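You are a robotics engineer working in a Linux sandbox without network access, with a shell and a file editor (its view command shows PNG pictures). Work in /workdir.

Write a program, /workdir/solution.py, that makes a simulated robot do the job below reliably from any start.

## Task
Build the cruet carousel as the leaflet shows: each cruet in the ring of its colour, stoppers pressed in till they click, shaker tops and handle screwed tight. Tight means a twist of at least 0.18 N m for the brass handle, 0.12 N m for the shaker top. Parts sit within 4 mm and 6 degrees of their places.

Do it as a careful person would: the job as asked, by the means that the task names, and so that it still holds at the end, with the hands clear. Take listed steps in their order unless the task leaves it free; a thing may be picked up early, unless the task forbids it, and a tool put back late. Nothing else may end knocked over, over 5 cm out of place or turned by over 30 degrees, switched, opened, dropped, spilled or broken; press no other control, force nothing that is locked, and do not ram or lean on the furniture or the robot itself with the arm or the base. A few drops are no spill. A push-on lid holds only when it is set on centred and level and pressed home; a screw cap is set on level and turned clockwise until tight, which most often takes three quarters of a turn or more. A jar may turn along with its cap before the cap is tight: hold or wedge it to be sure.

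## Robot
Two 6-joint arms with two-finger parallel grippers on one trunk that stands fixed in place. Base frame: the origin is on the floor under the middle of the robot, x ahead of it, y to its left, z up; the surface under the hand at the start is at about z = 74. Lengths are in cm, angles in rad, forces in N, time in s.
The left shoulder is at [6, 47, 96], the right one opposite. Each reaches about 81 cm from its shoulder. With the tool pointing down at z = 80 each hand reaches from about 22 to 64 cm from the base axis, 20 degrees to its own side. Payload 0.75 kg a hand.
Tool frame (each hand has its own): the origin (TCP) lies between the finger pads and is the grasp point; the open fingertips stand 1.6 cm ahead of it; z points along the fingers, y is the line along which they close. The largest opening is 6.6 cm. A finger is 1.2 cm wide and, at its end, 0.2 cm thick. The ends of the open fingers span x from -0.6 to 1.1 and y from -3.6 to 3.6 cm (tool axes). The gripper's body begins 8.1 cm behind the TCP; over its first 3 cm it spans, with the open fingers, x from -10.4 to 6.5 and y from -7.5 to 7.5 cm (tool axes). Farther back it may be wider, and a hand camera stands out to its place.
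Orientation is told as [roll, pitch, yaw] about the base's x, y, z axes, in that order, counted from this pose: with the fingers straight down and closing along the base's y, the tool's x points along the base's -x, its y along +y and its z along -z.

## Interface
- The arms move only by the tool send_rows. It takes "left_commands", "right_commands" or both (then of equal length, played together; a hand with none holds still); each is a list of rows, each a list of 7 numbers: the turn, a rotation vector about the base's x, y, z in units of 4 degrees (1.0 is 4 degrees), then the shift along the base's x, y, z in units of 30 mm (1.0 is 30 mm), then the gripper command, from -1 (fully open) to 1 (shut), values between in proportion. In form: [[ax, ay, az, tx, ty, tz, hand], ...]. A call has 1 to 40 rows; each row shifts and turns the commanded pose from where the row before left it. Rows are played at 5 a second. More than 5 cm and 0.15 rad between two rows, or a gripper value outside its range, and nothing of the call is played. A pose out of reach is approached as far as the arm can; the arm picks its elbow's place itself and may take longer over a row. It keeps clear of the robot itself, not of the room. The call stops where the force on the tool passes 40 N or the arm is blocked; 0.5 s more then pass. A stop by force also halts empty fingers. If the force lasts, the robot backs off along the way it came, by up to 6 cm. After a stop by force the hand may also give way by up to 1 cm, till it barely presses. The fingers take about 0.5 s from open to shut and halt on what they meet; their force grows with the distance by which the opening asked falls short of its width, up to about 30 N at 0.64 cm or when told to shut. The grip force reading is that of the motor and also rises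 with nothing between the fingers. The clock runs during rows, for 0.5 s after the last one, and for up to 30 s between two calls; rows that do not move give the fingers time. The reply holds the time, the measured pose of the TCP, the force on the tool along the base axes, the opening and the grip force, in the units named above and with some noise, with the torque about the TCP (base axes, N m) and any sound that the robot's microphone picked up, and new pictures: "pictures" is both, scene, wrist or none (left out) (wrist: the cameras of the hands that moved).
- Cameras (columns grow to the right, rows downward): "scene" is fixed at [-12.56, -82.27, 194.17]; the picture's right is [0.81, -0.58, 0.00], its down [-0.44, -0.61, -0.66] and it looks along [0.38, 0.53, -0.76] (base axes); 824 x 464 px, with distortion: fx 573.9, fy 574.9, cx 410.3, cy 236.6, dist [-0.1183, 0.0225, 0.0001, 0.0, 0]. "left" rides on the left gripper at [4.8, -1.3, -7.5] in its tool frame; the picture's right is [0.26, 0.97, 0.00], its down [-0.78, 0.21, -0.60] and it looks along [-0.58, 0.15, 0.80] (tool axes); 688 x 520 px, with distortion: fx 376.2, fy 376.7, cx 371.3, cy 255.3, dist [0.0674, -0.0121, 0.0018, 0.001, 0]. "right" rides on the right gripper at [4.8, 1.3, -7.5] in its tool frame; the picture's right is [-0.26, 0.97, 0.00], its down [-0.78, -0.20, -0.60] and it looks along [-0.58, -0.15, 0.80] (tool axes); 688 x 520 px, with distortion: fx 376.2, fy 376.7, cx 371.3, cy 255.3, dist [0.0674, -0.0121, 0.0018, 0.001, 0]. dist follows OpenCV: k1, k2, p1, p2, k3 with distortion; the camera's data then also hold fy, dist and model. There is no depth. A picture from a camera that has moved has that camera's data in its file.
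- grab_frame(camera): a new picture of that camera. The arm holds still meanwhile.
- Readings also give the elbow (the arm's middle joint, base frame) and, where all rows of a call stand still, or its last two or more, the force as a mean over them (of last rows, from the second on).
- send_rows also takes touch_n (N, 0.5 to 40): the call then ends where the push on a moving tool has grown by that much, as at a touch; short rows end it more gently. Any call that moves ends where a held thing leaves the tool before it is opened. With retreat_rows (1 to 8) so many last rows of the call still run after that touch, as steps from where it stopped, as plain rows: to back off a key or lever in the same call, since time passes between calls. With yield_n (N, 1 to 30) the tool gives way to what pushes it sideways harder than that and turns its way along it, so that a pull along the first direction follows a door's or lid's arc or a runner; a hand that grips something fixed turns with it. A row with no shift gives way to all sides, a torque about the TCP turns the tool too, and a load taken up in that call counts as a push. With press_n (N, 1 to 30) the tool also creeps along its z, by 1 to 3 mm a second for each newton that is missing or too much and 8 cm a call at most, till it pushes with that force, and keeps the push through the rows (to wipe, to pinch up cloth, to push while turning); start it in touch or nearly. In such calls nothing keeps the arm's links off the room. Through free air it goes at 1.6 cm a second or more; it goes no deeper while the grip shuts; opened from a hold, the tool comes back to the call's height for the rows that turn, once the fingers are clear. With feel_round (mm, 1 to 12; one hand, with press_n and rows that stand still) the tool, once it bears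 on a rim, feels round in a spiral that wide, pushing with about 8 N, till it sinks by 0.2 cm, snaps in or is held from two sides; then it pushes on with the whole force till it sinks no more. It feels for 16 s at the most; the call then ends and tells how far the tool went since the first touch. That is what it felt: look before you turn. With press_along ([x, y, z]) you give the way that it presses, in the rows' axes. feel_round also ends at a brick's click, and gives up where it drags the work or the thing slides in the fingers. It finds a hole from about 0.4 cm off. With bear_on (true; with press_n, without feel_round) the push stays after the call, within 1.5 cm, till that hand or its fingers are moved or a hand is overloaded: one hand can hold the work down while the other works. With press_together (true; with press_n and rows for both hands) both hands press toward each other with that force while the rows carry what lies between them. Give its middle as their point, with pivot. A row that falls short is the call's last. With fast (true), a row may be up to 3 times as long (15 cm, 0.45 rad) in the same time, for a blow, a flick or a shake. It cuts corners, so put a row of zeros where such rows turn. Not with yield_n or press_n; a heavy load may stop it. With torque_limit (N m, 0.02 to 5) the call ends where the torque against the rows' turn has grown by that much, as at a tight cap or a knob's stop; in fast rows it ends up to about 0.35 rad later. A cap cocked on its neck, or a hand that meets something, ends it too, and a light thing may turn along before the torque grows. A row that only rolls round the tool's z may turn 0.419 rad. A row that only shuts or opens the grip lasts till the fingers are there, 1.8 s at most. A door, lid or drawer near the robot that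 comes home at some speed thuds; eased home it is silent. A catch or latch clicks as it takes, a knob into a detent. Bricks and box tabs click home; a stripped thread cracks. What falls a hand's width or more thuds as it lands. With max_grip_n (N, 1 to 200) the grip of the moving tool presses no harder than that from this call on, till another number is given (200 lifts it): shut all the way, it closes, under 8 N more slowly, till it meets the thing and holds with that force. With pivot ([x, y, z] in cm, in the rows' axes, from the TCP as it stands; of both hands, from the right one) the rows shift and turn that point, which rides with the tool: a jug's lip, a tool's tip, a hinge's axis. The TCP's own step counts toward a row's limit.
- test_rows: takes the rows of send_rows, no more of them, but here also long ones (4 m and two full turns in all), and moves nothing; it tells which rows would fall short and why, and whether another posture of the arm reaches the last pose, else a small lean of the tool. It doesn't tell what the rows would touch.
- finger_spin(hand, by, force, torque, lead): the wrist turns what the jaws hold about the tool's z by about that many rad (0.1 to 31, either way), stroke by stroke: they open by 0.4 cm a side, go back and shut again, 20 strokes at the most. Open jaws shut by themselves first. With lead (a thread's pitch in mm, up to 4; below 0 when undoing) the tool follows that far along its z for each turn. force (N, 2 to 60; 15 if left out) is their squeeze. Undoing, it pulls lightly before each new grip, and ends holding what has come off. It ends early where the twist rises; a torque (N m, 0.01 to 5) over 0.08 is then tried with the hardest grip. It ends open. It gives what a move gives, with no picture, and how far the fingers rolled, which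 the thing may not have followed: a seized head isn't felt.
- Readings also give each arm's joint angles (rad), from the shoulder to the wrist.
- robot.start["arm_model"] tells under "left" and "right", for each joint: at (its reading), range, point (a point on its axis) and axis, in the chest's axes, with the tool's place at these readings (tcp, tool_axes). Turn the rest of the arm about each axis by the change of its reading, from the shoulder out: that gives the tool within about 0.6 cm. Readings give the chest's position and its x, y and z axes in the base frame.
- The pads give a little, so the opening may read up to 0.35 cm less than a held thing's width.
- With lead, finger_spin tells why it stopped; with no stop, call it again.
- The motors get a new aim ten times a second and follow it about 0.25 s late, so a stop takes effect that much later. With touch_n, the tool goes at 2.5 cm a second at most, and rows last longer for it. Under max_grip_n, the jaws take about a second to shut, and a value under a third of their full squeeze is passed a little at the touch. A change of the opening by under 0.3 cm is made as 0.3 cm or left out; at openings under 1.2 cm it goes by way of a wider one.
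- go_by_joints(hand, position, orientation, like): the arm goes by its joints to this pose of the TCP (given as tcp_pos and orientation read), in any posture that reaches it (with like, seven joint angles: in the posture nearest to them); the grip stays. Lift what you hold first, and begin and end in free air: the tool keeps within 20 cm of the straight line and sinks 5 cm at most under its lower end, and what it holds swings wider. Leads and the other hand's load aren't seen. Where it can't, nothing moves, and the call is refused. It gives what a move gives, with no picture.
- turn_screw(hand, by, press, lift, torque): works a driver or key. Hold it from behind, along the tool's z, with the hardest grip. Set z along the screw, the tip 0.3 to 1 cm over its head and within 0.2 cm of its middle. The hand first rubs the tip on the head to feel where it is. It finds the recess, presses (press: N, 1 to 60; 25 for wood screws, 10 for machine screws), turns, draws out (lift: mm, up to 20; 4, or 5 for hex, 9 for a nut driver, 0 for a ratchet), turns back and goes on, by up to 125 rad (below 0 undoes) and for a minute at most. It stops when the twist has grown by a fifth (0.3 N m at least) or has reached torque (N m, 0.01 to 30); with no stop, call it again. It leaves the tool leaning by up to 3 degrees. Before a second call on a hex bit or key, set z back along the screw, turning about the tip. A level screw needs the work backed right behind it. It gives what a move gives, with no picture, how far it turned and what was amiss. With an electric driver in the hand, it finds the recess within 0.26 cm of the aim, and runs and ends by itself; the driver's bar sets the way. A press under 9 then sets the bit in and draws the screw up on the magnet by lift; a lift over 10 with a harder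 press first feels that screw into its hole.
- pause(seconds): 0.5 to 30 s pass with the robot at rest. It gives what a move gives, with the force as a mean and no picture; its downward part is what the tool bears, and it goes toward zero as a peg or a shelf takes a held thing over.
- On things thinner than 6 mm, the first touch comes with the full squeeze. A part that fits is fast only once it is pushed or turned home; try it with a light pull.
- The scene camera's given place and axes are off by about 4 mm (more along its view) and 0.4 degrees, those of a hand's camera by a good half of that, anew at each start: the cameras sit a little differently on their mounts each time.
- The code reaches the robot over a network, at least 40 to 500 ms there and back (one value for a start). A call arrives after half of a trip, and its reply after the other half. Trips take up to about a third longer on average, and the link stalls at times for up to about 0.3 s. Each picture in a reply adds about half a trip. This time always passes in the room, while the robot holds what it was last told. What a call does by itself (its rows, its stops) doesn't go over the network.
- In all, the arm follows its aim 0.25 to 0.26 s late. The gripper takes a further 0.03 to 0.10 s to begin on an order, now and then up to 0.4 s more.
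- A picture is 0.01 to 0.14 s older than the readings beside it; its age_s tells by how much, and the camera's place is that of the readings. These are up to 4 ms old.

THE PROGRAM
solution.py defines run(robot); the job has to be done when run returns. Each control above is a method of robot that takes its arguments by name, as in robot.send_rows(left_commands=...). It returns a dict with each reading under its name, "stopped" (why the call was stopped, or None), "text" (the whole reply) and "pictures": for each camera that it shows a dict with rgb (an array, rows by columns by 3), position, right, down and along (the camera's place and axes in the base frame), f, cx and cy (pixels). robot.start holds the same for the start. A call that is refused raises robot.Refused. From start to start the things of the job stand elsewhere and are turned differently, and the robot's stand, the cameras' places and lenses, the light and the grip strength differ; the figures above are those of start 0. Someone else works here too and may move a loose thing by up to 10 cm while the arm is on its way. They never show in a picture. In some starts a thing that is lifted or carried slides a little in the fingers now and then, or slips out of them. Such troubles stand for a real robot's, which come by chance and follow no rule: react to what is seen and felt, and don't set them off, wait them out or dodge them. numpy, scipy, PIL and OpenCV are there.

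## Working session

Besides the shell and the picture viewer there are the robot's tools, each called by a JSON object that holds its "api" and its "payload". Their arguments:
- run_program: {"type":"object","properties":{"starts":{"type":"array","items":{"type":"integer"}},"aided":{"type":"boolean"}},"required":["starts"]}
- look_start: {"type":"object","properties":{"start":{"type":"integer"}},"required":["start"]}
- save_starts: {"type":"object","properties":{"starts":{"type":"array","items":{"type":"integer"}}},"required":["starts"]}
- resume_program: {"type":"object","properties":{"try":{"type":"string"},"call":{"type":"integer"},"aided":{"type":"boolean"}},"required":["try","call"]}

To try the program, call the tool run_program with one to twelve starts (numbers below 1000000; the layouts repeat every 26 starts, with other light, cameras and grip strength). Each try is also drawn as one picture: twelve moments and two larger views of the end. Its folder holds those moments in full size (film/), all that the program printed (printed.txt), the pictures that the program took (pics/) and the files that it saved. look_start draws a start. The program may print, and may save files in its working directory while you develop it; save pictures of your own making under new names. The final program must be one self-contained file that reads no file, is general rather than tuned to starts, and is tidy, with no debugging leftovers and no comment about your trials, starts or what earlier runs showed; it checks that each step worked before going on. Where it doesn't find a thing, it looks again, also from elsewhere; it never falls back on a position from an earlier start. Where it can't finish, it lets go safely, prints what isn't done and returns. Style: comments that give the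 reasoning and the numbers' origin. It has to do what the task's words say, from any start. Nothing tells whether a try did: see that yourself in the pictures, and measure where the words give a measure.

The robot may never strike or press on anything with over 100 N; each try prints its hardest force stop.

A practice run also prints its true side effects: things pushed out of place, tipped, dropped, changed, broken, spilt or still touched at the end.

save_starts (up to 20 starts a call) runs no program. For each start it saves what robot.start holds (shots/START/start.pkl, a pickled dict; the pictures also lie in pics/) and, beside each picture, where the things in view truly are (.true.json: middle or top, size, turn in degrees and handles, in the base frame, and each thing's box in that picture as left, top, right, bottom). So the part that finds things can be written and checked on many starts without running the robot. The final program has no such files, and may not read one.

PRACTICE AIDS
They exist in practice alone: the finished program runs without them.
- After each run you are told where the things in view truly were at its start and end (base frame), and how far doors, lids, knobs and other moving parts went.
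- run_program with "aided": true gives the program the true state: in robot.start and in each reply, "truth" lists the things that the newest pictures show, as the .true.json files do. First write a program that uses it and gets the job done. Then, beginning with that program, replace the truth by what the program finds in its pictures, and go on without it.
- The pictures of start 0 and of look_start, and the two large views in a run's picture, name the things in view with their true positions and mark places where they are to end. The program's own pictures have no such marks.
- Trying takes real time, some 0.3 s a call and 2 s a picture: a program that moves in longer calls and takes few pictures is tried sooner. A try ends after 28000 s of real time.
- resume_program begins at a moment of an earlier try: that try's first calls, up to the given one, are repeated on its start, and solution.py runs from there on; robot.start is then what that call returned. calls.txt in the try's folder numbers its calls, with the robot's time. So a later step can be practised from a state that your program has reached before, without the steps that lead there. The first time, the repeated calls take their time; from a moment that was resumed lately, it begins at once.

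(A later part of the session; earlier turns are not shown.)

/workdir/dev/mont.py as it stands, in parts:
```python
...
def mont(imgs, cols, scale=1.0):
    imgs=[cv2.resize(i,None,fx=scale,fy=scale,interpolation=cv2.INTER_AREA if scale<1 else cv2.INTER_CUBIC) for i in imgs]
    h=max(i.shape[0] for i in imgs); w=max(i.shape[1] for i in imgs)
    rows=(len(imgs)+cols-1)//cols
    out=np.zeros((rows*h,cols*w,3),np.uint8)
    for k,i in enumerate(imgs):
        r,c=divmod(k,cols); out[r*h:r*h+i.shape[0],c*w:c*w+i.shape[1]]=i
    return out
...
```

View /workdir/v/a.png

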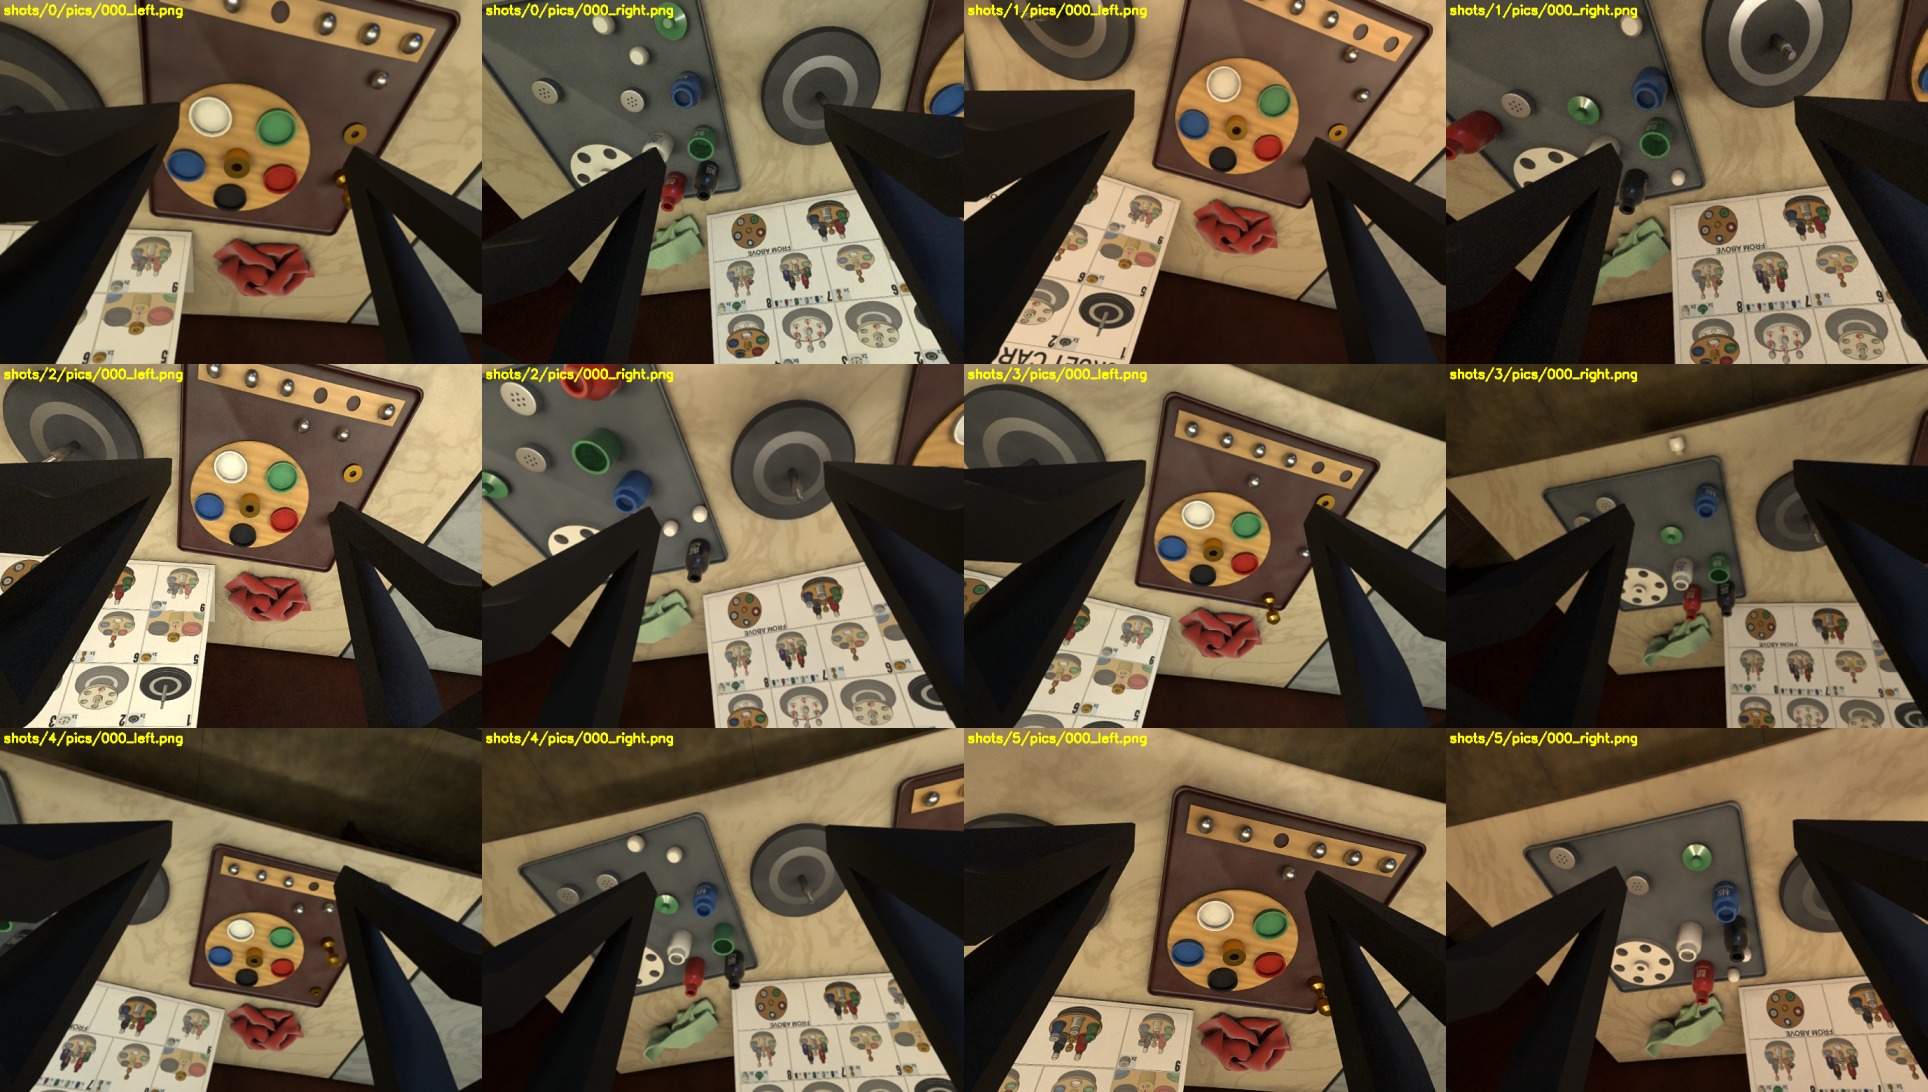

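View /workdir/v/b.png

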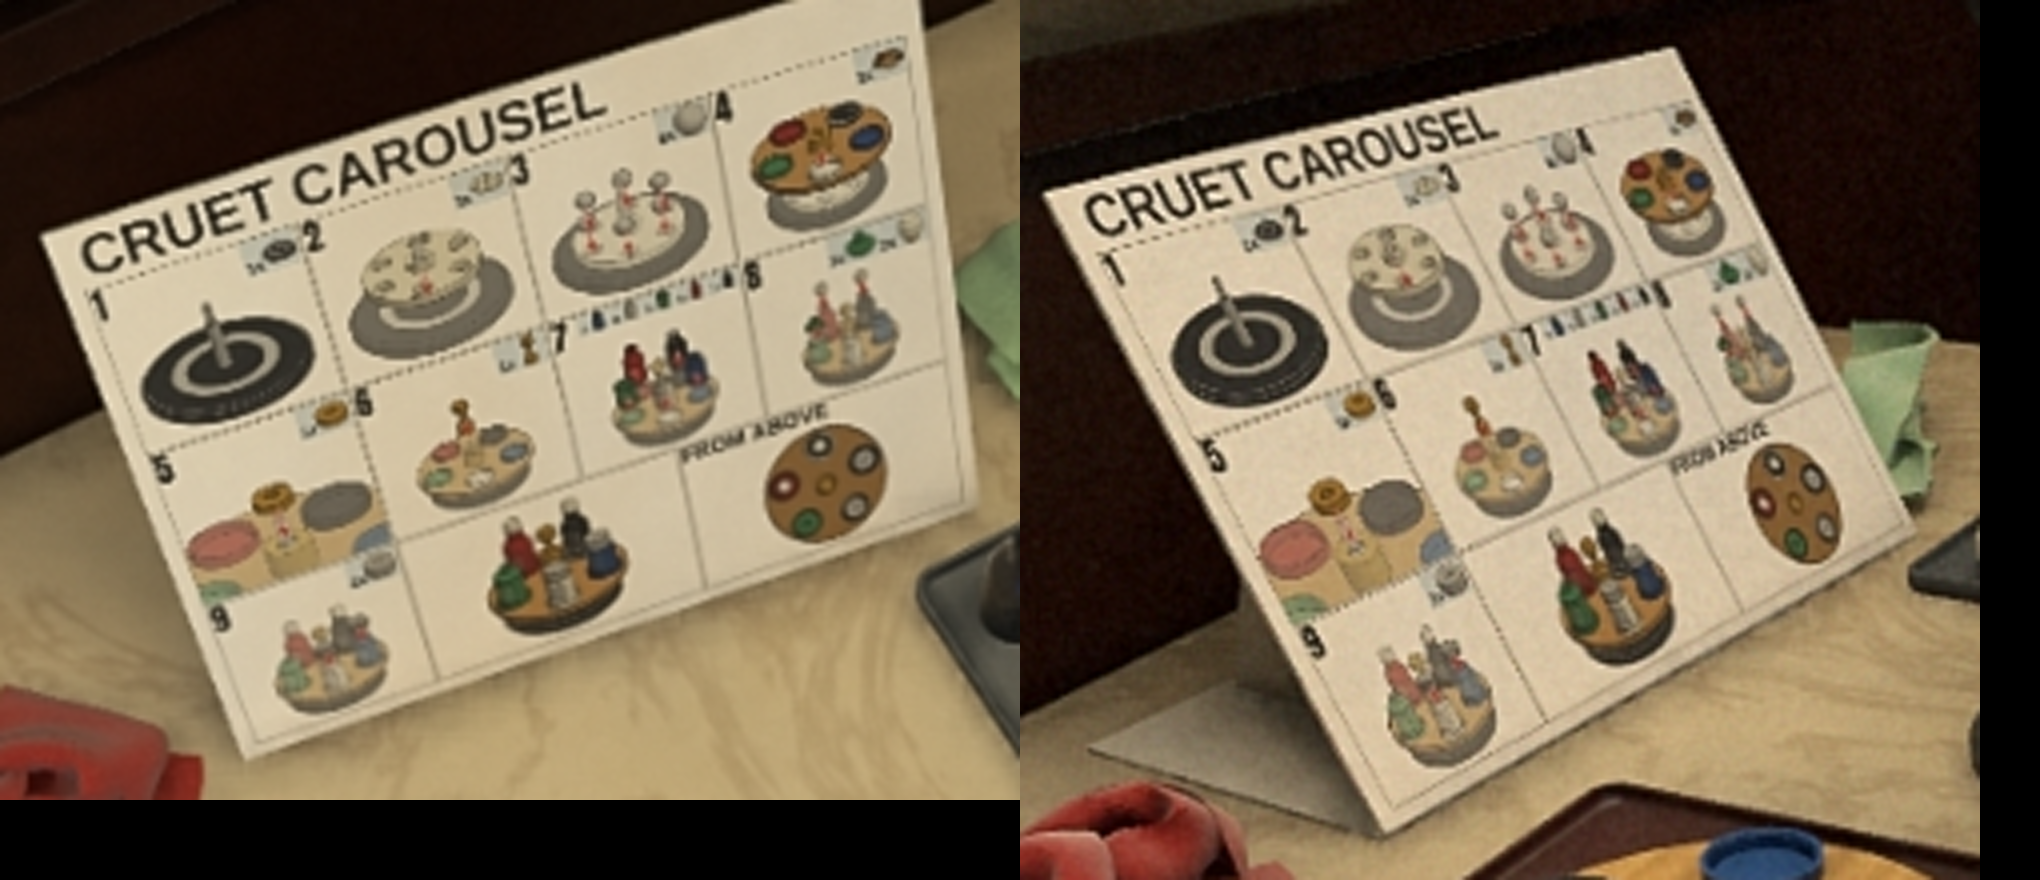

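```bash
cd /workdir
cat > dev/ex_lib.py <<'E'
import numpy as np, pickle, os, time, math
from scipy.spatial.transform import Rotation as Rot
np.set_printoptions(precision=2,suppress=True,linewidth=200)
R0=np.diag([-1.,1,-1])
def ori(roll=0,pitch=0,yaw=0): return Rot.from_euler('xyz',[roll,pitch,yaw]).as_matrix()@R0
D=math.radians
class X:
    def __init__(s,robot):
        s.r=robot; s.last=robot.start; s.log=[]
        s.cp={h:np.array(s.last[h+'_tcp_pos']) for h in('left','right')}
        s.cR={h:ori(*s.last[h+'_orientation']) for h in('left','right')}
        s.g={'left':-1,'right':-1}
    def p(s,h): return np.array(s.last[h+'_tcp_pos'])
    def R(s,h): return ori(*s.last[h+'_orientation'])
    def note(s,r,tag=''):
        s.last=r; s.log.append((tag,r)); return r
    def show(s,h,tag=''):
        r=s.last
        e=Rot.from_matrix(s.R(h)@s.cR[h].T).as_rotvec()
        print(f"{tag} t={r['t']:.1f} {h} p={s.p(h)} err={s.p(h)-s.cp[h]} eR={np.degrees(e)} F={r[h+'_wrist_force']} T={r[h+'_ft_torque']} w={r[h+'_grip_width']} gf={r[h+'_finger_force']} stop={r['stopped']}")
    def go(s,h,p=None,R=None,g=None,step=3.0,hold=0,tag='',**kw):
        p=s.cp[h] if p is None else np.array(p,float); R=s.cR[h] if R is None else R
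        if g is not None: s.g[h]=g
        d=p-s.cp[h]; w=Rot.from_matrix(R@s.cR[h].T).as_rotvec()
        n=max(1,int(math.ceil(max(np.linalg.norm(d)/step,np.linalg.norm(w)/0.12))))
        rows=[[*(np.degrees(w)/4/n),*(d/3/n),s.g[h]]]*n+[[0,0,0,0,0,0,s.g[h]]]*hold
        rows=[[float(x) for x in r] for r in rows]
        while rows:
            k=dict(kw)
            if len(rows)>40: k.pop('pictures',None)
            s.note(s.r.send_rows(**{h+'_commands':rows[:40]},**k),tag); rows=rows[40:]
        s.cp[h]=p; s.cR[h]=R
        s.show(h,tag)
        return s.last
    def save(s,name='log.pkl'):
        pickle.dump(s.log,open(name,'wb'))
E
cat > dev/ex1.py <<'E'
def run(robot):
    print(os.getcwd(), os.listdir('.'), os.path.exists('/workdir/dev'), os.cpu_count())
    x=X(robot)
    print(robot.start.get('truth'))
    for i in range(3): x.go('right',tag='zero')
    print(x.last['text'])
    x.go('right',[40,-12,100],ori(0,D(-25),0),tag='leaf',pictures='wrist')
    print(x.last['text'])
    x.go('right',[50,-15,98],ori(0,D(-25),0),tag='leaf',pictures='wrist')
    x.go('right',[50,-3,98],ori(0,D(-25),0),tag='leaf',pictures='wrist')
    x.go('right',[40,-30,100],ori(0,0,0),tag='back')
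    x.go('right',[48,-47,84],ori(0,0,0),tag='cage',pictures='wrist')
    x.go('right',[52,-48,80],ori(0,0,0),tag='cage',pictures='wrist')
    x.go('right',[45,-40,90],ori(0,0,0),tag='cruets',pictures='wrist')
    x.go('right',[50,-34,86],ori(0,0,0),tag='cruets',pictures='wrist')
    x.go('right',[33,-34,86],ori(0,0,0),tag='lid',pictures='wrist')
    x.go('right',[32,-34,80],ori(0,0,0),tag='lid',pictures='wrist')
    x.go('right',[40,-12,90],ori(0,0,0),tag='foot',pictures='wrist')
    x.go('right',[42,-12,85],ori(0,0,0),tag='foot',pictures='wrist')
    x.go('left',[44,13,84],ori(0,0,0),tag='platter',pictures='wrist')
    x.go('left',[30,22,84],ori(0,0,0),tag='balls',pictures='wrist')
    x.go('left',[40,27,82],ori(0,0,0),tag='collar',pictures='wrist')
    x.go('left',[46,27,84],ori(0,0,0),tag='handle',pictures='wrist')
    for i in range(3): x.go('left',tag='zero')
    x.save()
E
cat dev/ex_lib.py dev/ex1.py > solution.py
```

```text
(no output)
```

{"api": "run_program", "payload": {"starts": [0], "aided": true}}

```text
start 0: the program ran to its end; ended at 35 s after 22 calls; force stops 0; side effects: none; picture: runs/004_start0/film.png
truly, at the start (base frame, cm): carousel foot middle [45.5, -11.8, 78.6], turned 74.0 degrees; ball cage middle [53.6, -49.0, 75.4], turned -90.0 degrees; steel ball middle [31.0, 28.3, 75.5], turned -91.0 degrees; steel ball middle [30.9, 23.7, 75.5], turned -91.0 degrees; steel ball middle [30.8, 19.1, 75.5], turned -91.0 degrees; steel ball middle [34.8, 26.9, 75.5], turned -64.0 degrees; steel ball middle [30.7, 9.9, 75.5], turned -91.0 degrees; steel ball middle [30.6, 5.3, 75.5], turned -91.0 degrees; bamboo platter middle [47.7, 12.8, 76.1], turned -91.0 degrees; brass collar middle [41.7, 27.2, 74.9], turned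 -39.0 degrees; soy bottle middle [56.0, -31.3, 78.3], turned -126.0 degrees; vinegar bottle middle [57.3, -37.7, 78.3], turned -90.0 degrees; chilli pot middle [49.3, -30.3, 76.9], turned -90.0 degrees; chilli pot lid middle [33.0, -30.2, 75.9], turned -89.0 degrees; salt shaker middle [49.3, -37.7, 77.5], turned -90.0 degrees; pepper shaker middle [41.0, -30.3, 77.5], turned -90.0 degrees
truly, at the end (base frame, cm): carousel foot middle [45.5, -11.8, 78.6], turned 74.0 degrees; ball cage middle [53.6, -49.0, 75.4], turned -90.0 degrees; steel ball middle [31.0, 28.3, 75.5], turned -91.0 degrees; steel ball middle [30.9, 23.7, 75.5], turned -91.0 degrees; steel ball middle [30.8, 19.1, 75.5], turned -91.0 degrees; steel ball middle [34.8, 26.9, 75.5], turned -64.0 degrees; steel ball middle [30.7, 9.9, 75.5], turned -91.0 degrees; steel ball middle [30.6, 5.3, 75.5], turned -91.0 degrees; bamboo platter middle [47.7, 12.8, 76.1], turned -91.0 degrees; brass collar middle [41.7, 27.2, 74.9], turned -39.0 degrees; soy bottle middle [56.0, -31.3, 78.3], turned -126.0 degrees; vinegar bottle middle [57.3, -37.7, 78.3], turned -90.0 degrees; chilli pot middle [49.3, -30.3, 76.9], turned -90.0 degrees; chilli pot lid middle [33.0, -30.2, 75.9], turned -89.0 degrees; salt shaker middle [49.3, -37.7, 77.5], turned -90.0 degrees; pepper shaker middle [41.0, -30.3, 77.5], turned -90.0 degrees
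 0.03] w=6.61 gf=0.0 stop=None
back t=10.3 right p=[ 40.45 -29.95  99.56] err=[ 0.45  0.05 -0.44] eR=[-0.11  0.   -0.23] F=[6.0, 3.1, -0.9] T=[-0.01, -0.21, -0.01] w=6.61 gf=0.2 stop=None
cage t=12.8 right p=[ 47.39 -47.1   84.14] err=[-0.61 -0.1   0.14] eR=[ 0.63  0.17 -0.23] F=[-4.7, 0.3, 1.3] T=[-0.06, 0.17, 0.09] w=6.61 gf=0.1 stop=None
cage t=14.1 right p=[ 51.26 -47.92  80.04] err=[-0.74  0.08  0.04] eR=[ 0.63  0.23 -0.  ] F=[-5.2, 0.3, 1.3] T=[-0.03, 0.18, 0.06] w=6.61 gf=0.1 stop=None
cruets t=15.9 right p=[ 44.8  -40.04  89.67] err=[-0.2  -0.04 -0.33] eR=[ 0.52  0.23 -0.  ] F=[7.6, 0.9, -2.3] T=[0.02, -0.18, 0.01] w=6.61 gf=0.1 stop=None
cruets t=17.4 right p=[ 49.45 -34.12  86.2 ] err=[-0.55 -0.12  0.2 ] eR=[ 0.52 -0.12 -0.11] F=[-7.1, -2.0, -0.2] T=[0.09, -0.14, -0.06] w=6.61 gf=0.0 stop=None
lid t=19.4 right p=[ 33.01 -34.14  85.94] err=[ 0.01 -0.14 -0.06] eR=[ 0.17  0.4  -0.17] F=[4.1, 2.1, -1.7] T=[-0.07, 0.13, 0.0] w=6.61 gf=0.1 stop=None
lid t=20.8 right p=[ 32.08 -34.2   80.55] err=[ 0.08 -0.2   0.55] eR=[ 0.52 -0.63 -0.11] F=[1.3, 0.1, 2.8] T=[-0.09, 0.15, 0.03] w=6.61 gf=0.0 stop=None
foot t=23.4 right p=[ 39.71 -12.45  90.  ] err=[-0.29 -0.45  0.  ] eR=[ 0.11 -0.11  0.  ] F=[-5.7, -5.9, -0.2] T=[0.13, -0.04, 0.0] w=6.61 gf=0.1 stop=None
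foot t=24.6 right p=[ 41.47 -12.43  84.99] err=[-0.53 -0.43 -0.01] eR=[-0.17  0.17 -0.23] F=[-5.2, -5.0, 0.9] T=[-0.06, 0.16, -0.02] w=6.61 gf=0.1 stop=None
platter t=26.6 left p=[43.7  13.41 84.07] err=[-0.3   0.41  0.07] eR=[0.11 0.29 0.11] F=[-6.6, 4.9, 0.4] T=[0.13, 0.09, 0.01] w=6.61 gf=0.0 stop=None
balls t=28.6 left p=[30.17 22.13 83.92] err=[ 0.17  0.13 -0.08] eR=[ 0.12  0.29 -0.23] F=[6.2, -4.9, -2.3] T=[0.07, 0.1, -0.01] w=6.61 gf=0.1 stop=None
collar t=30.2 left p=[39.58 27.09 82.35] err=[-0.42  0.09  0.35] eR=[-0.29 -0.    0.11] F=[-5.7, 2.2, 0.7] T=[-0.08, -0.12, 0.0] w=6.61 gf=0.0 stop=None
handle t=31.6 left p=[45.5  27.05 84.27] err=[-0.5   0.05  0.27] eR=[-0.17  0.11  0.  ] F=[-5.7, 3.6, 0.8] T=[0.01, -0.11, -0.03] w=6.61 gf=0.0 stop=None
zero t=32.6 left p=[45.54 27.02 84.29] err=[-0.46  0.02  0.29] eR=[-0.17  0.11  0.  ] F=[-7.0, 3.9, 0.1] T=[0.0, -0.18, -0.05] w=6.61 gf=0.1 stop=None
zero t=33.5 left p=[45.59 27.01 84.29] err=[-0.41  0.01  0.29] eR=[-0.29  0.    0.  ] F=[-6.2, 3.0, 0.8] T=[-0.02, -0.16, -0.02] w=6.61 gf=0.0 stop=None
zero t=34.5 left p=[45.6  27.01 84.3 ] err=[-0.4   0.01  0.3 ] eR=[-0.29  0.    0.  ] F=[-6.3, 2.8, 0.1] T=[-0.01, -0.15, -0.01] w=6.61 gf=0.1 stop=None
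```

```bash
cd /workdir; ls runs/004_start0 runs/004_start0/pics; head -c 300 runs/004_start0/printed.txt; echo; grep -v "^\[{" runs/004_start0/printed.txt | sed -n 2,52p | cut -c1-220; cat runs/004_start0/calls.txt | cut -c1-200 | head -5; python3 - <<'E'
import cv2,glob,sys
sys.path.insert(0,'dev'); from mont import mont
f=sorted(glob.glob('runs/004_start0/pics/*_right.png'))
print(f)
im=[cv2.imread(x)[::-1,::-1] for x in f[1:4]]
cv2.imwrite('v/a.png',mont(im[1:],2,1.45))
E
```

```text
runs/004_start0:
calls.txt
film
film.png
log.pkl
pics
printed.txt
solution.py

runs/004_start0/pics:
000_left.json
000_left.png
000_right.json
000_right.png
000_scene.json
000_scene.png
004_right.json
004_right.png
005_right.json
005_right.png
007_right.json
007_right.png
009_right.json
009_right.png
011_right.json
011_right.png
012_right.json
012_right.png
013_right.json
013_right.png
014_right.json
014_right.png
016_right.json
016_right.png
017_right.json
017_right.png
018_right.json
018_right.png
020_left.json
020_left.png
021_left.json
021_left.png
022_left.json
022_left.png
024_left.json
024_left.png
/workdir/runs/004_start0 ['.link', 'solution.py', 'printed.txt', 'pics'] True 2
[{'name': 'carousel foot', 'centre': [45.5, -11.8, 78.6], 'size': [17.0, 17.0, 9.2], 'yaw': 74.0, 'tilt': 0, 'foot_top_z': [74.0, 83.1]}, {'name': 'ball cage', 'centre': [53.6, -49.0, 75.4], 'size': [12.2, 12.0, 1.9], 'y
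zero t=0.8 right p=[ 35.93 -21.21 106.52] err=[-0.02  0.01  0.  ] eR=[0. 0. 0.] F=[-1.2, 0.4, -0.1] T=[0.04, -0.19, -0.02] w=6.61 gf=0.0 stop=None
zero t=1.8 right p=[ 35.93 -21.21 106.53] err=[-0.02  0.01  0.01] eR=[0. 0. 0.] F=[-1.0, -0.2, -1.9] T=[0.06, -0.17, -0.01] w=6.61 gf=0.1 stop=None
zero t=2.7 right p=[ 35.93 -21.21 106.53] err=[-0.02  0.01  0.01] eR=[0. 0. 0.] F=[-1.4, -0.6, -1.2] T=[0.07, -0.18, 0.0] w=6.61 gf=0.0 stop=None
t: 2.7
left_tcp_pos: [33.06, 12.13, 98.2]
left_orientation: [0.012, 0.01, -0.004]
left_wrist_force: [-2.1, 1.3, -0.5]
left_mean force: [-1.33, 1.24, -0.47]
left_ft_torque: [-0.03, -0.12, -0.01]
left_grip_width: 6.61
left_finger_force: 0.0
left_joint angles: [0.909, 0.311, 0.0, 1.414, 0.002, 1.435, 0.906]
left_elbow: [15.09, 35.29, 122.71]
right_tcp_pos: [35.93, -21.21, 106.53]
right_orientation: [-0.007, 0.011, 0.004]
right_wrist_force: [-1.4, -0.6, -1.2]
right_mean force: [-1.13, -0.84, -1.06]
right_ft_torque: [0.07, -0.18, 0.0]
right_grip_width: 6.61
right_finger_force: 0.0
right_joint angles: [0.709, 0.131, 0.0, 1.389, 0.003, 1.635, 0.705]
right_elbow: [13.41, -40.61, 124.99]
right joints allow a turn about the tool's z of: [2.269, -3.665]
chest position: [-0.0, 0.0, 95.99]
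chest axes: [[1.0, 0.0, 0.0], [0.0, 1.0, 0.0], [0.0, 0.0, 1.0]]
leaf t=4.2 right p=[ 39.84 -12.12 100.28] err=[-0.16 -0.12  0.28] eR=[ 0.47 -0.21  0.45] F=[0.6, 0.3, 3.2] T=[-0.03, 0.07, -0.06] w=6.61 gf=0.0 stop=None
t: 4.2
left_tcp_pos: [33.06, 12.13, 98.2]
left_orientation: [0.012, 0.01, -0.004]
left_wrist_force: [-0.5, 1.9, 0.1]
left_ft_torque: [0.0, -0.06, -0.02]
left_grip_width: 6.61
left_finger_force: 0.0
left_joint angles: [0.909, 0.311, 0.0, 1.414, 0.002, 1.435, 0.906]
left_elbow: [15.09, 35.29, 122.71]
right_tcp_pos: [39.84, -12.12, 100.28]
right_orientation: [0.009, -0.44, 0.004]
right_wrist_force: [0.6, 0.3, 3.2]
right_ft_torque: [-0.03, 0.07, -0.06]
right_grip_width: 6.61
right_finger_force: 0.0
right_joint angles: [0.939, 0.257, 0.0, 1.485, -0.377, 1.148, 1.045]
right_elbow: [13.9, -36.2, 123.49]
right joints allow a turn about the tool's z of: [1.92, -4.014]
chest position: [-0.0, 0.0, 95.99]
chest axes: [[1.0, 0.0, 0.0], [0.0, 1.0, 0.0], [0.0, 0.0, 1.0]]
leaf t=5.9 right p=[ 49.52 -15.44  97.71] err=[-0.48 -0.44 -0.29] eR=[-0.16  0.02  0.33] F=[-5.5, -4.7, -0.3] T=[-0.17, 0.04, -0.07] w=6.61 gf=0.0 stop=None
leaf t=7.5 right p=[49.58 -3.05 97.57] err=[-0.42 -0.05 -0.43] eR=[-0.1   0.02  0.47] F=[-7.4, -9.3, -2.4] T=[0.13, 0.01, 0.03] w=6.61 gf=0.0 stop=None
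back t=10.3 right p=[ 40.45 -29.95  99.56] err=[ 0.45  0.05 -0.44] eR=[-0.11  0.   -0.23] F=[6.0, 3.1, -0.9] T=[-0.01, -0.21, -0.01] w=6.61 gf=0.2 stop=None
cage t=12.8 right p=[ 47.39 -47.1   84.14] err=[-0.61 -0.1   0.14] eR=[ 0.63  0.17 -0.23] F=[-4.7, 0.3, 1.3] T=[-0.06, 0.17, 0.09] w=6.61 gf=0.1 stop=None
cage t=14.1 right p=[ 51.26 -47.92  80.04] err=[-0.74  0.08  0.04] eR=[ 0.63  0.23 -0.  ] F=[-5.2, 0.3, 1.3] T=[-0.03, 0.18, 0.06] w=6.61 gf=0.1 stop=None
1 0.8 s send_rows
2 1.8 s send_rows
3 2.7 s send_rows
4 4.2 s send_rows
5 5.9 s send_rows
['runs/004_start0/pics/000_right.png', 'runs/004_start0/pics/004_right.png', 'runs/004_start0/pics/005_right.png', 'runs/004_start0/pics/007_right.png', 'runs/004_start0/pics/009_right.png', 'runs/004_start0/pics/011_right.png', 'runs/004_start0/pics/012_right.png', 'runs/004_start0/pics/013_right.png', 'runs/004_start0/pics/014_right.png', 'runs/004_start0/pics/016_right.png', 'runs/004_start0/pics/017_right.png', 'runs/004_start0/pics/018_right.png']
```

View /workdir/v/a.png

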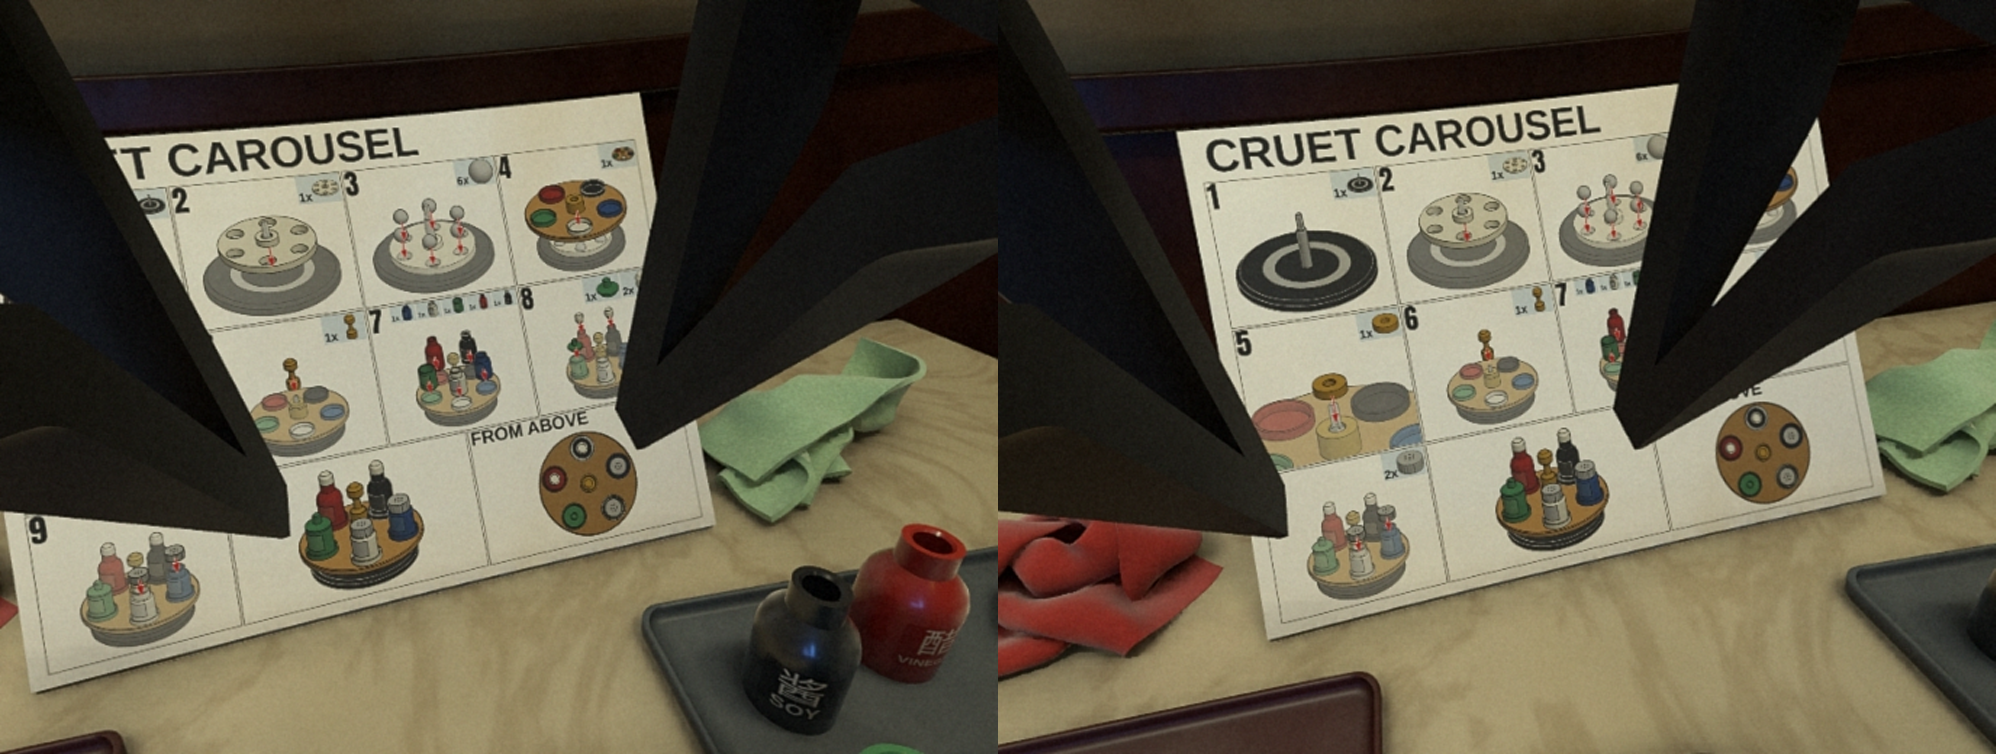

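```bash
cd /workdir; python3 - <<'E'
import cv2,glob,sys
sys.path.insert(0,'dev'); from mont import mont
f=sorted(glob.glob('runs/004_start0/pics/*_right.png'))[4:]+sorted(glob.glob('runs/004_start0/pics/*_left.png'))[1:]
im=[cv2.imread(x)[::-1,::-1] for x in f]
cv2.imwrite('v/a.png',mont(im[:6],3,0.95))
cv2.imwrite('v/b.png',mont(im[6:],3,0.95))
E
```

```text
(no output)
```

View /workdir/v/a.png

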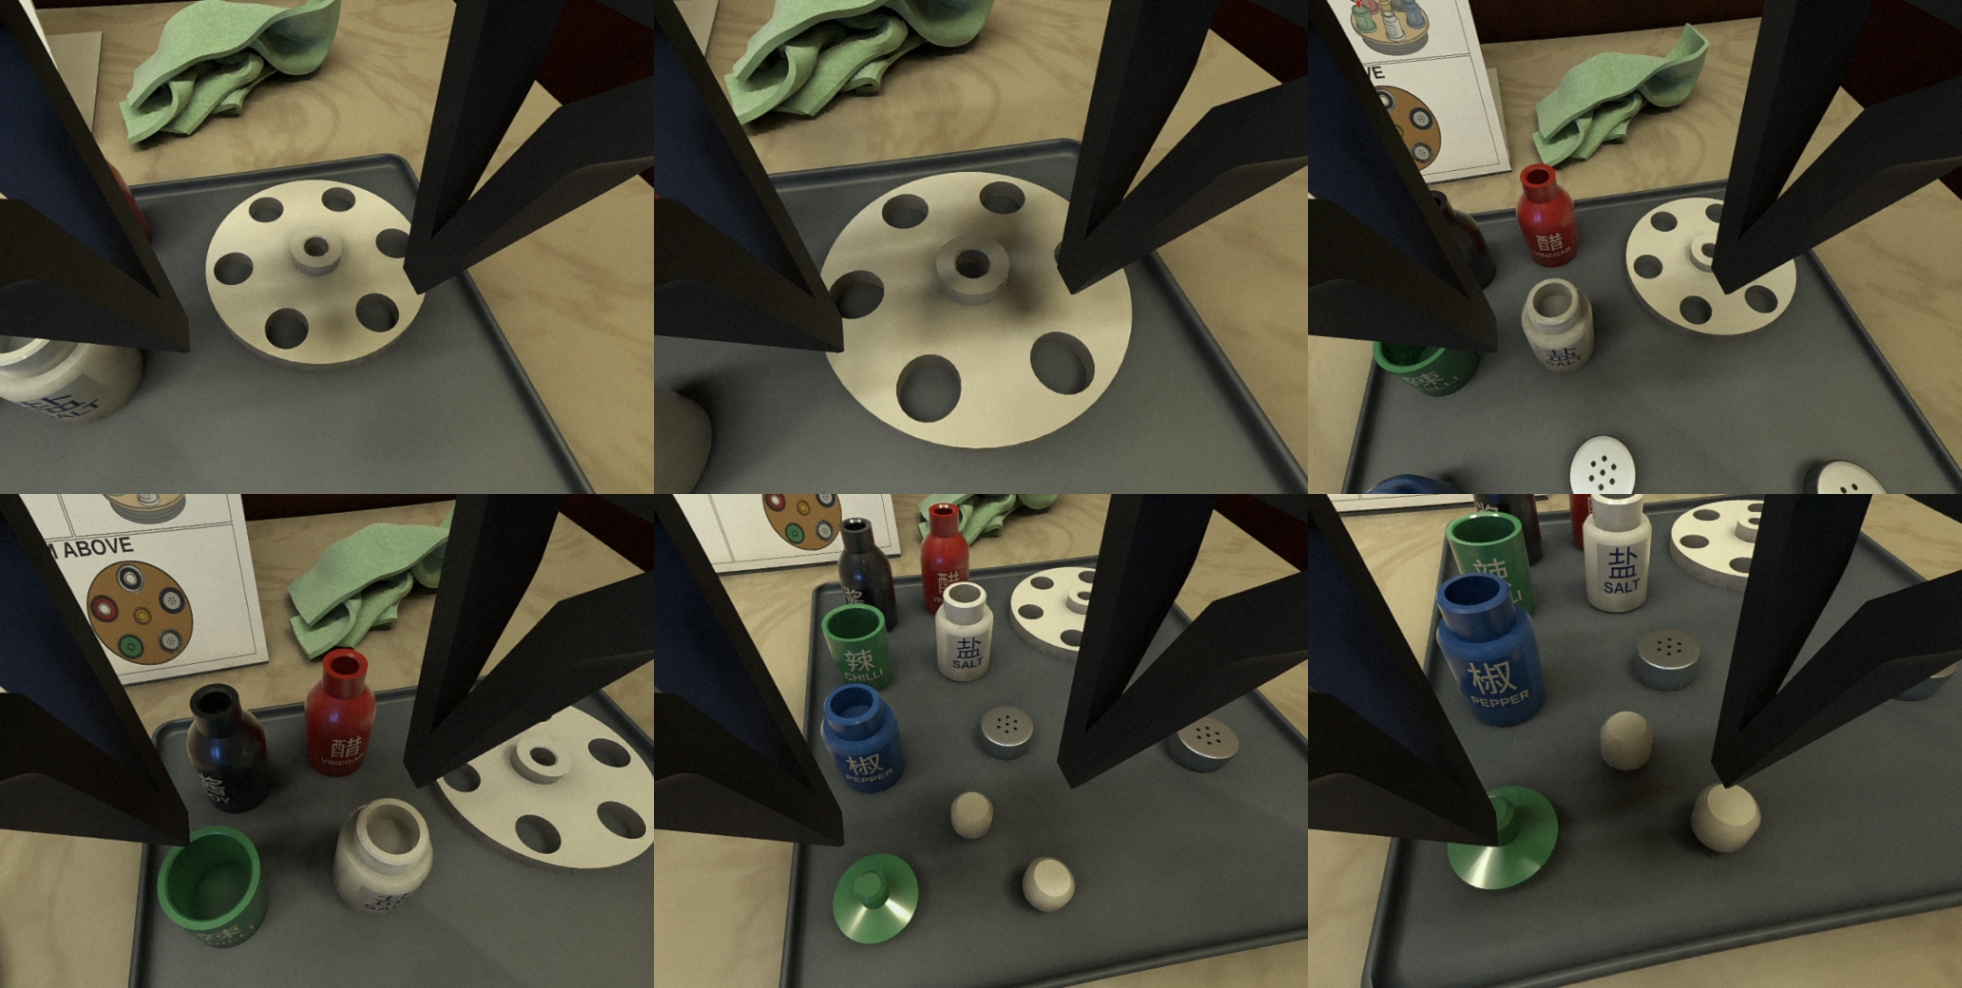

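View /workdir/v/b.png

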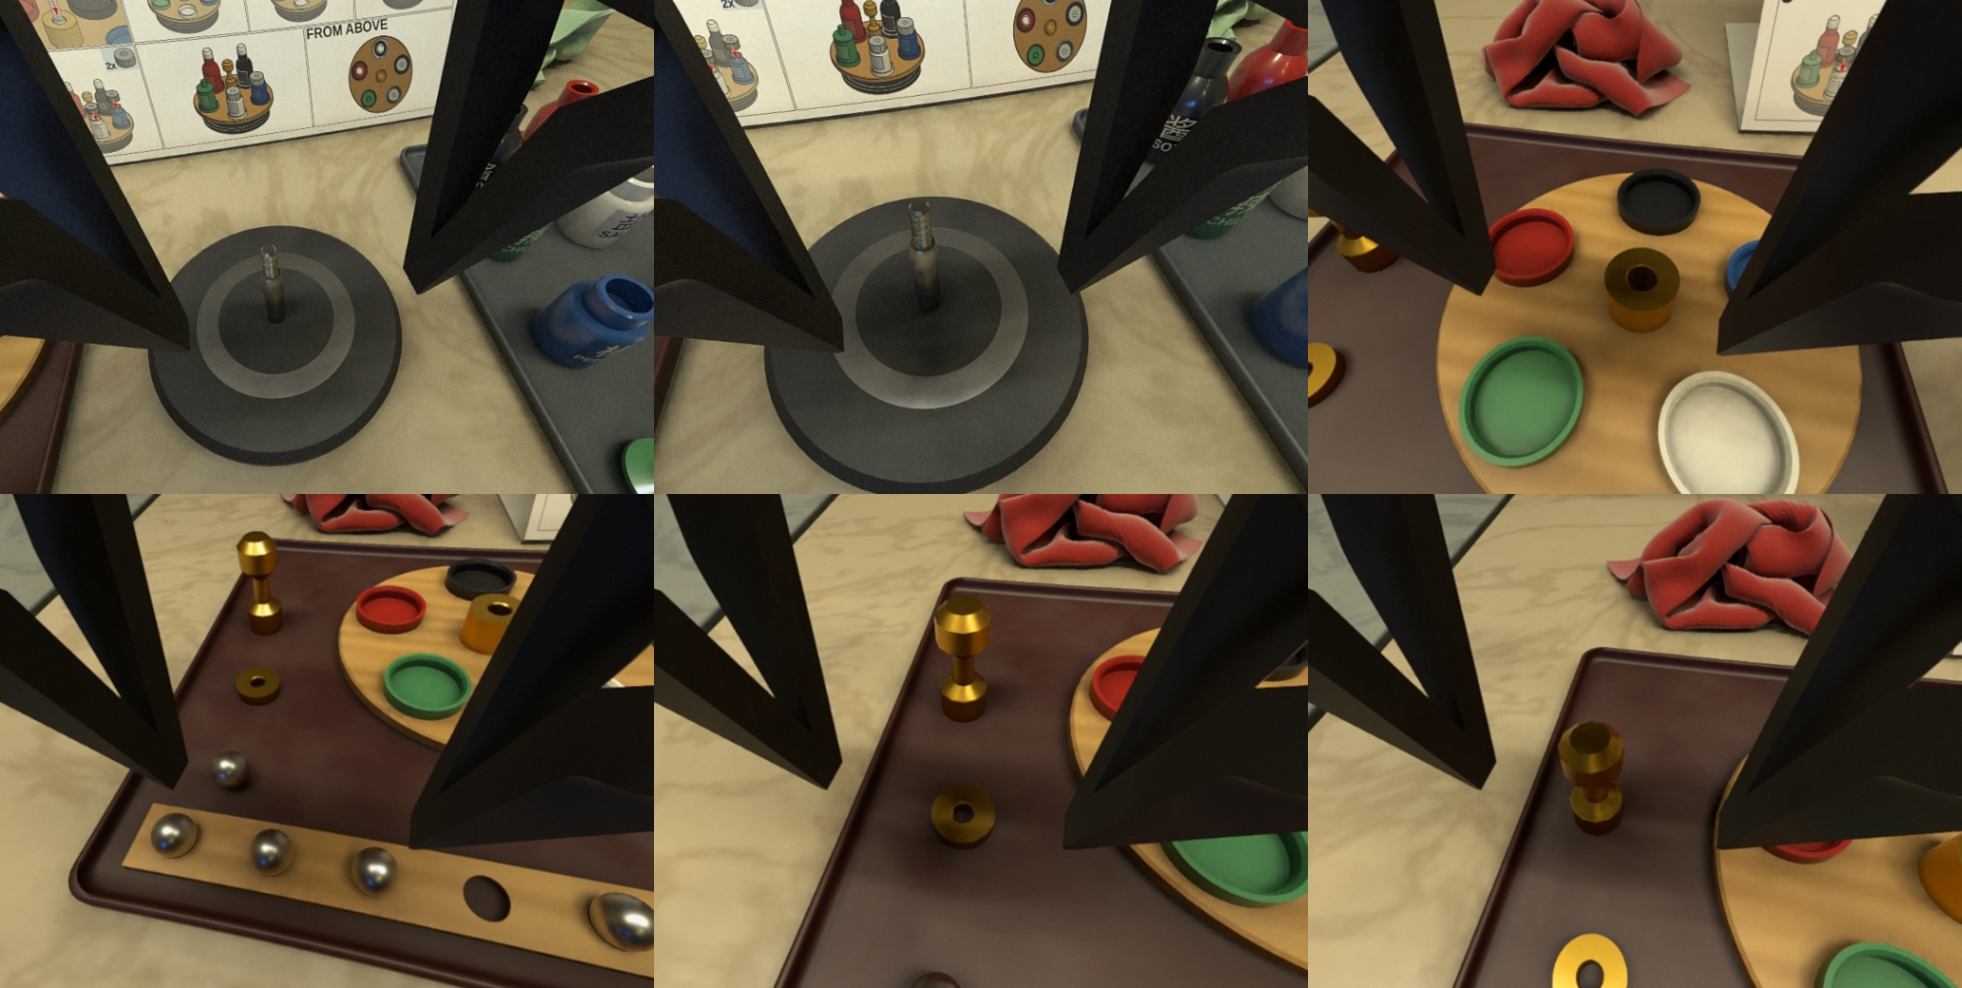

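```bash
cd /workdir; cat > dev/cam0.py <<'E'
import numpy as np, cv2, pickle
from scipy.spatial.transform import Rotation as Rot
np.set_printoptions(precision=2,suppress=True,linewidth=200)
class Cam:
    def __init__(s,p):
        s.rgb=p['rgb']; s.pos=np.array(p['position'],float)
        R=np.array([p['right'],p['down'],p['along']],float).T
        u,_,v=np.linalg.svd(R); s.R=u@v
        s.f=np.array([p['f'],p['fy']]); s.c=np.array([p['cx'],p['cy']]); s.k=np.array(p['dist'])
    def proj(s,P,R=None,pos=None):
        R=s.R if R is None else R; pos=s.pos if pos is None else pos
        q=(np.asarray(P)-pos)@R
        x=q[...,0]/q[...,2];y=q[...,1]/q[...,2]; r2=x*x+y*y; k1,k2,p1,p2,k3=s.k
        a=1+k1*r2+k2*r2*r2
        return np.stack([x*a+2*p1*x*y+p2*(r2+2*x*x),y*a+p1*(r2+2*y*y)+2*p2*x*y],-1)*s.f+s.c
    def ray(s,uv):
        K=np.array([[s.f[0],0,s.c[0]],[0,s.f[1],s.c[1]],[0,0,1]])
        n=cv2.undistortPoints(np.asarray(uv,float).reshape(-1,1,2),K,s.k).reshape(-1,2)
        return np.c_[n,np.ones(len(n))]@s.R.T
    def onz(s,uv,z):
        d=s.ray(uv); return s.pos+d*((z-s.pos[2])/d[:,2])[:,None]
def circ(c,r,n=72):
    a=np.linspace(0,2*np.pi,n,endpoint=False); return np.array(c)+r*np.c_[np.cos(a),np.sin(a),0*a]
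E
python3 - <<'E'
import sys; sys.path.insert(0,'dev')
from cam0 import *; from mont import mont
L=pickle.load(open('runs/004_start0/log.pkl','rb'))
ims=[]
for tag,r in L:
    for c,p in r['pictures'].items():
        C=Cam(p); im=C.rgb[:,:,::-1].copy()
        if tag in('leaf',): continue
        print(tag,[ (t['name'],t.get('box')) for t in r['truth']][:2], len(r['truth']))
        for t in r['truth']:
            for z in t['foot_top_z']:
                uv=C.proj(circ([*t['centre'][:2],z],t['size'][0]/2))
                if abs(uv).max()<2000: cv2.polylines(im,[uv.astype(np.int32)],True,(255,0,255),1)
        ims.append(im[::-1,::-1])
cv2.imwrite('v/a.png',mont([ims[i] for i in(0,4,6,7,8,9)],3,0.8))
E
```

```text
cage [('carousel foot', None), ('ball cage', None)] 16
cage [('carousel foot', None), ('ball cage', None)] 16
cruets [('carousel foot', None), ('ball cage', None)] 16
cruets [('carousel foot', None), ('ball cage', None)] 16
lid [('carousel foot', None), ('ball cage', None)] 16
lid [('carousel foot', None), ('ball cage', None)] 16
foot [('carousel foot', None), ('ball cage', None)] 16
foot [('carousel foot', None), ('ball cage', None)] 16
platter [('carousel foot', None), ('ball cage', None)] 16
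balls [('carousel foot', None), ('ball cage', None)] 16
collar [('carousel foot', None), ('ball cage', None)] 16
handle [('carousel foot', None), ('ball cage', None)] 16
```

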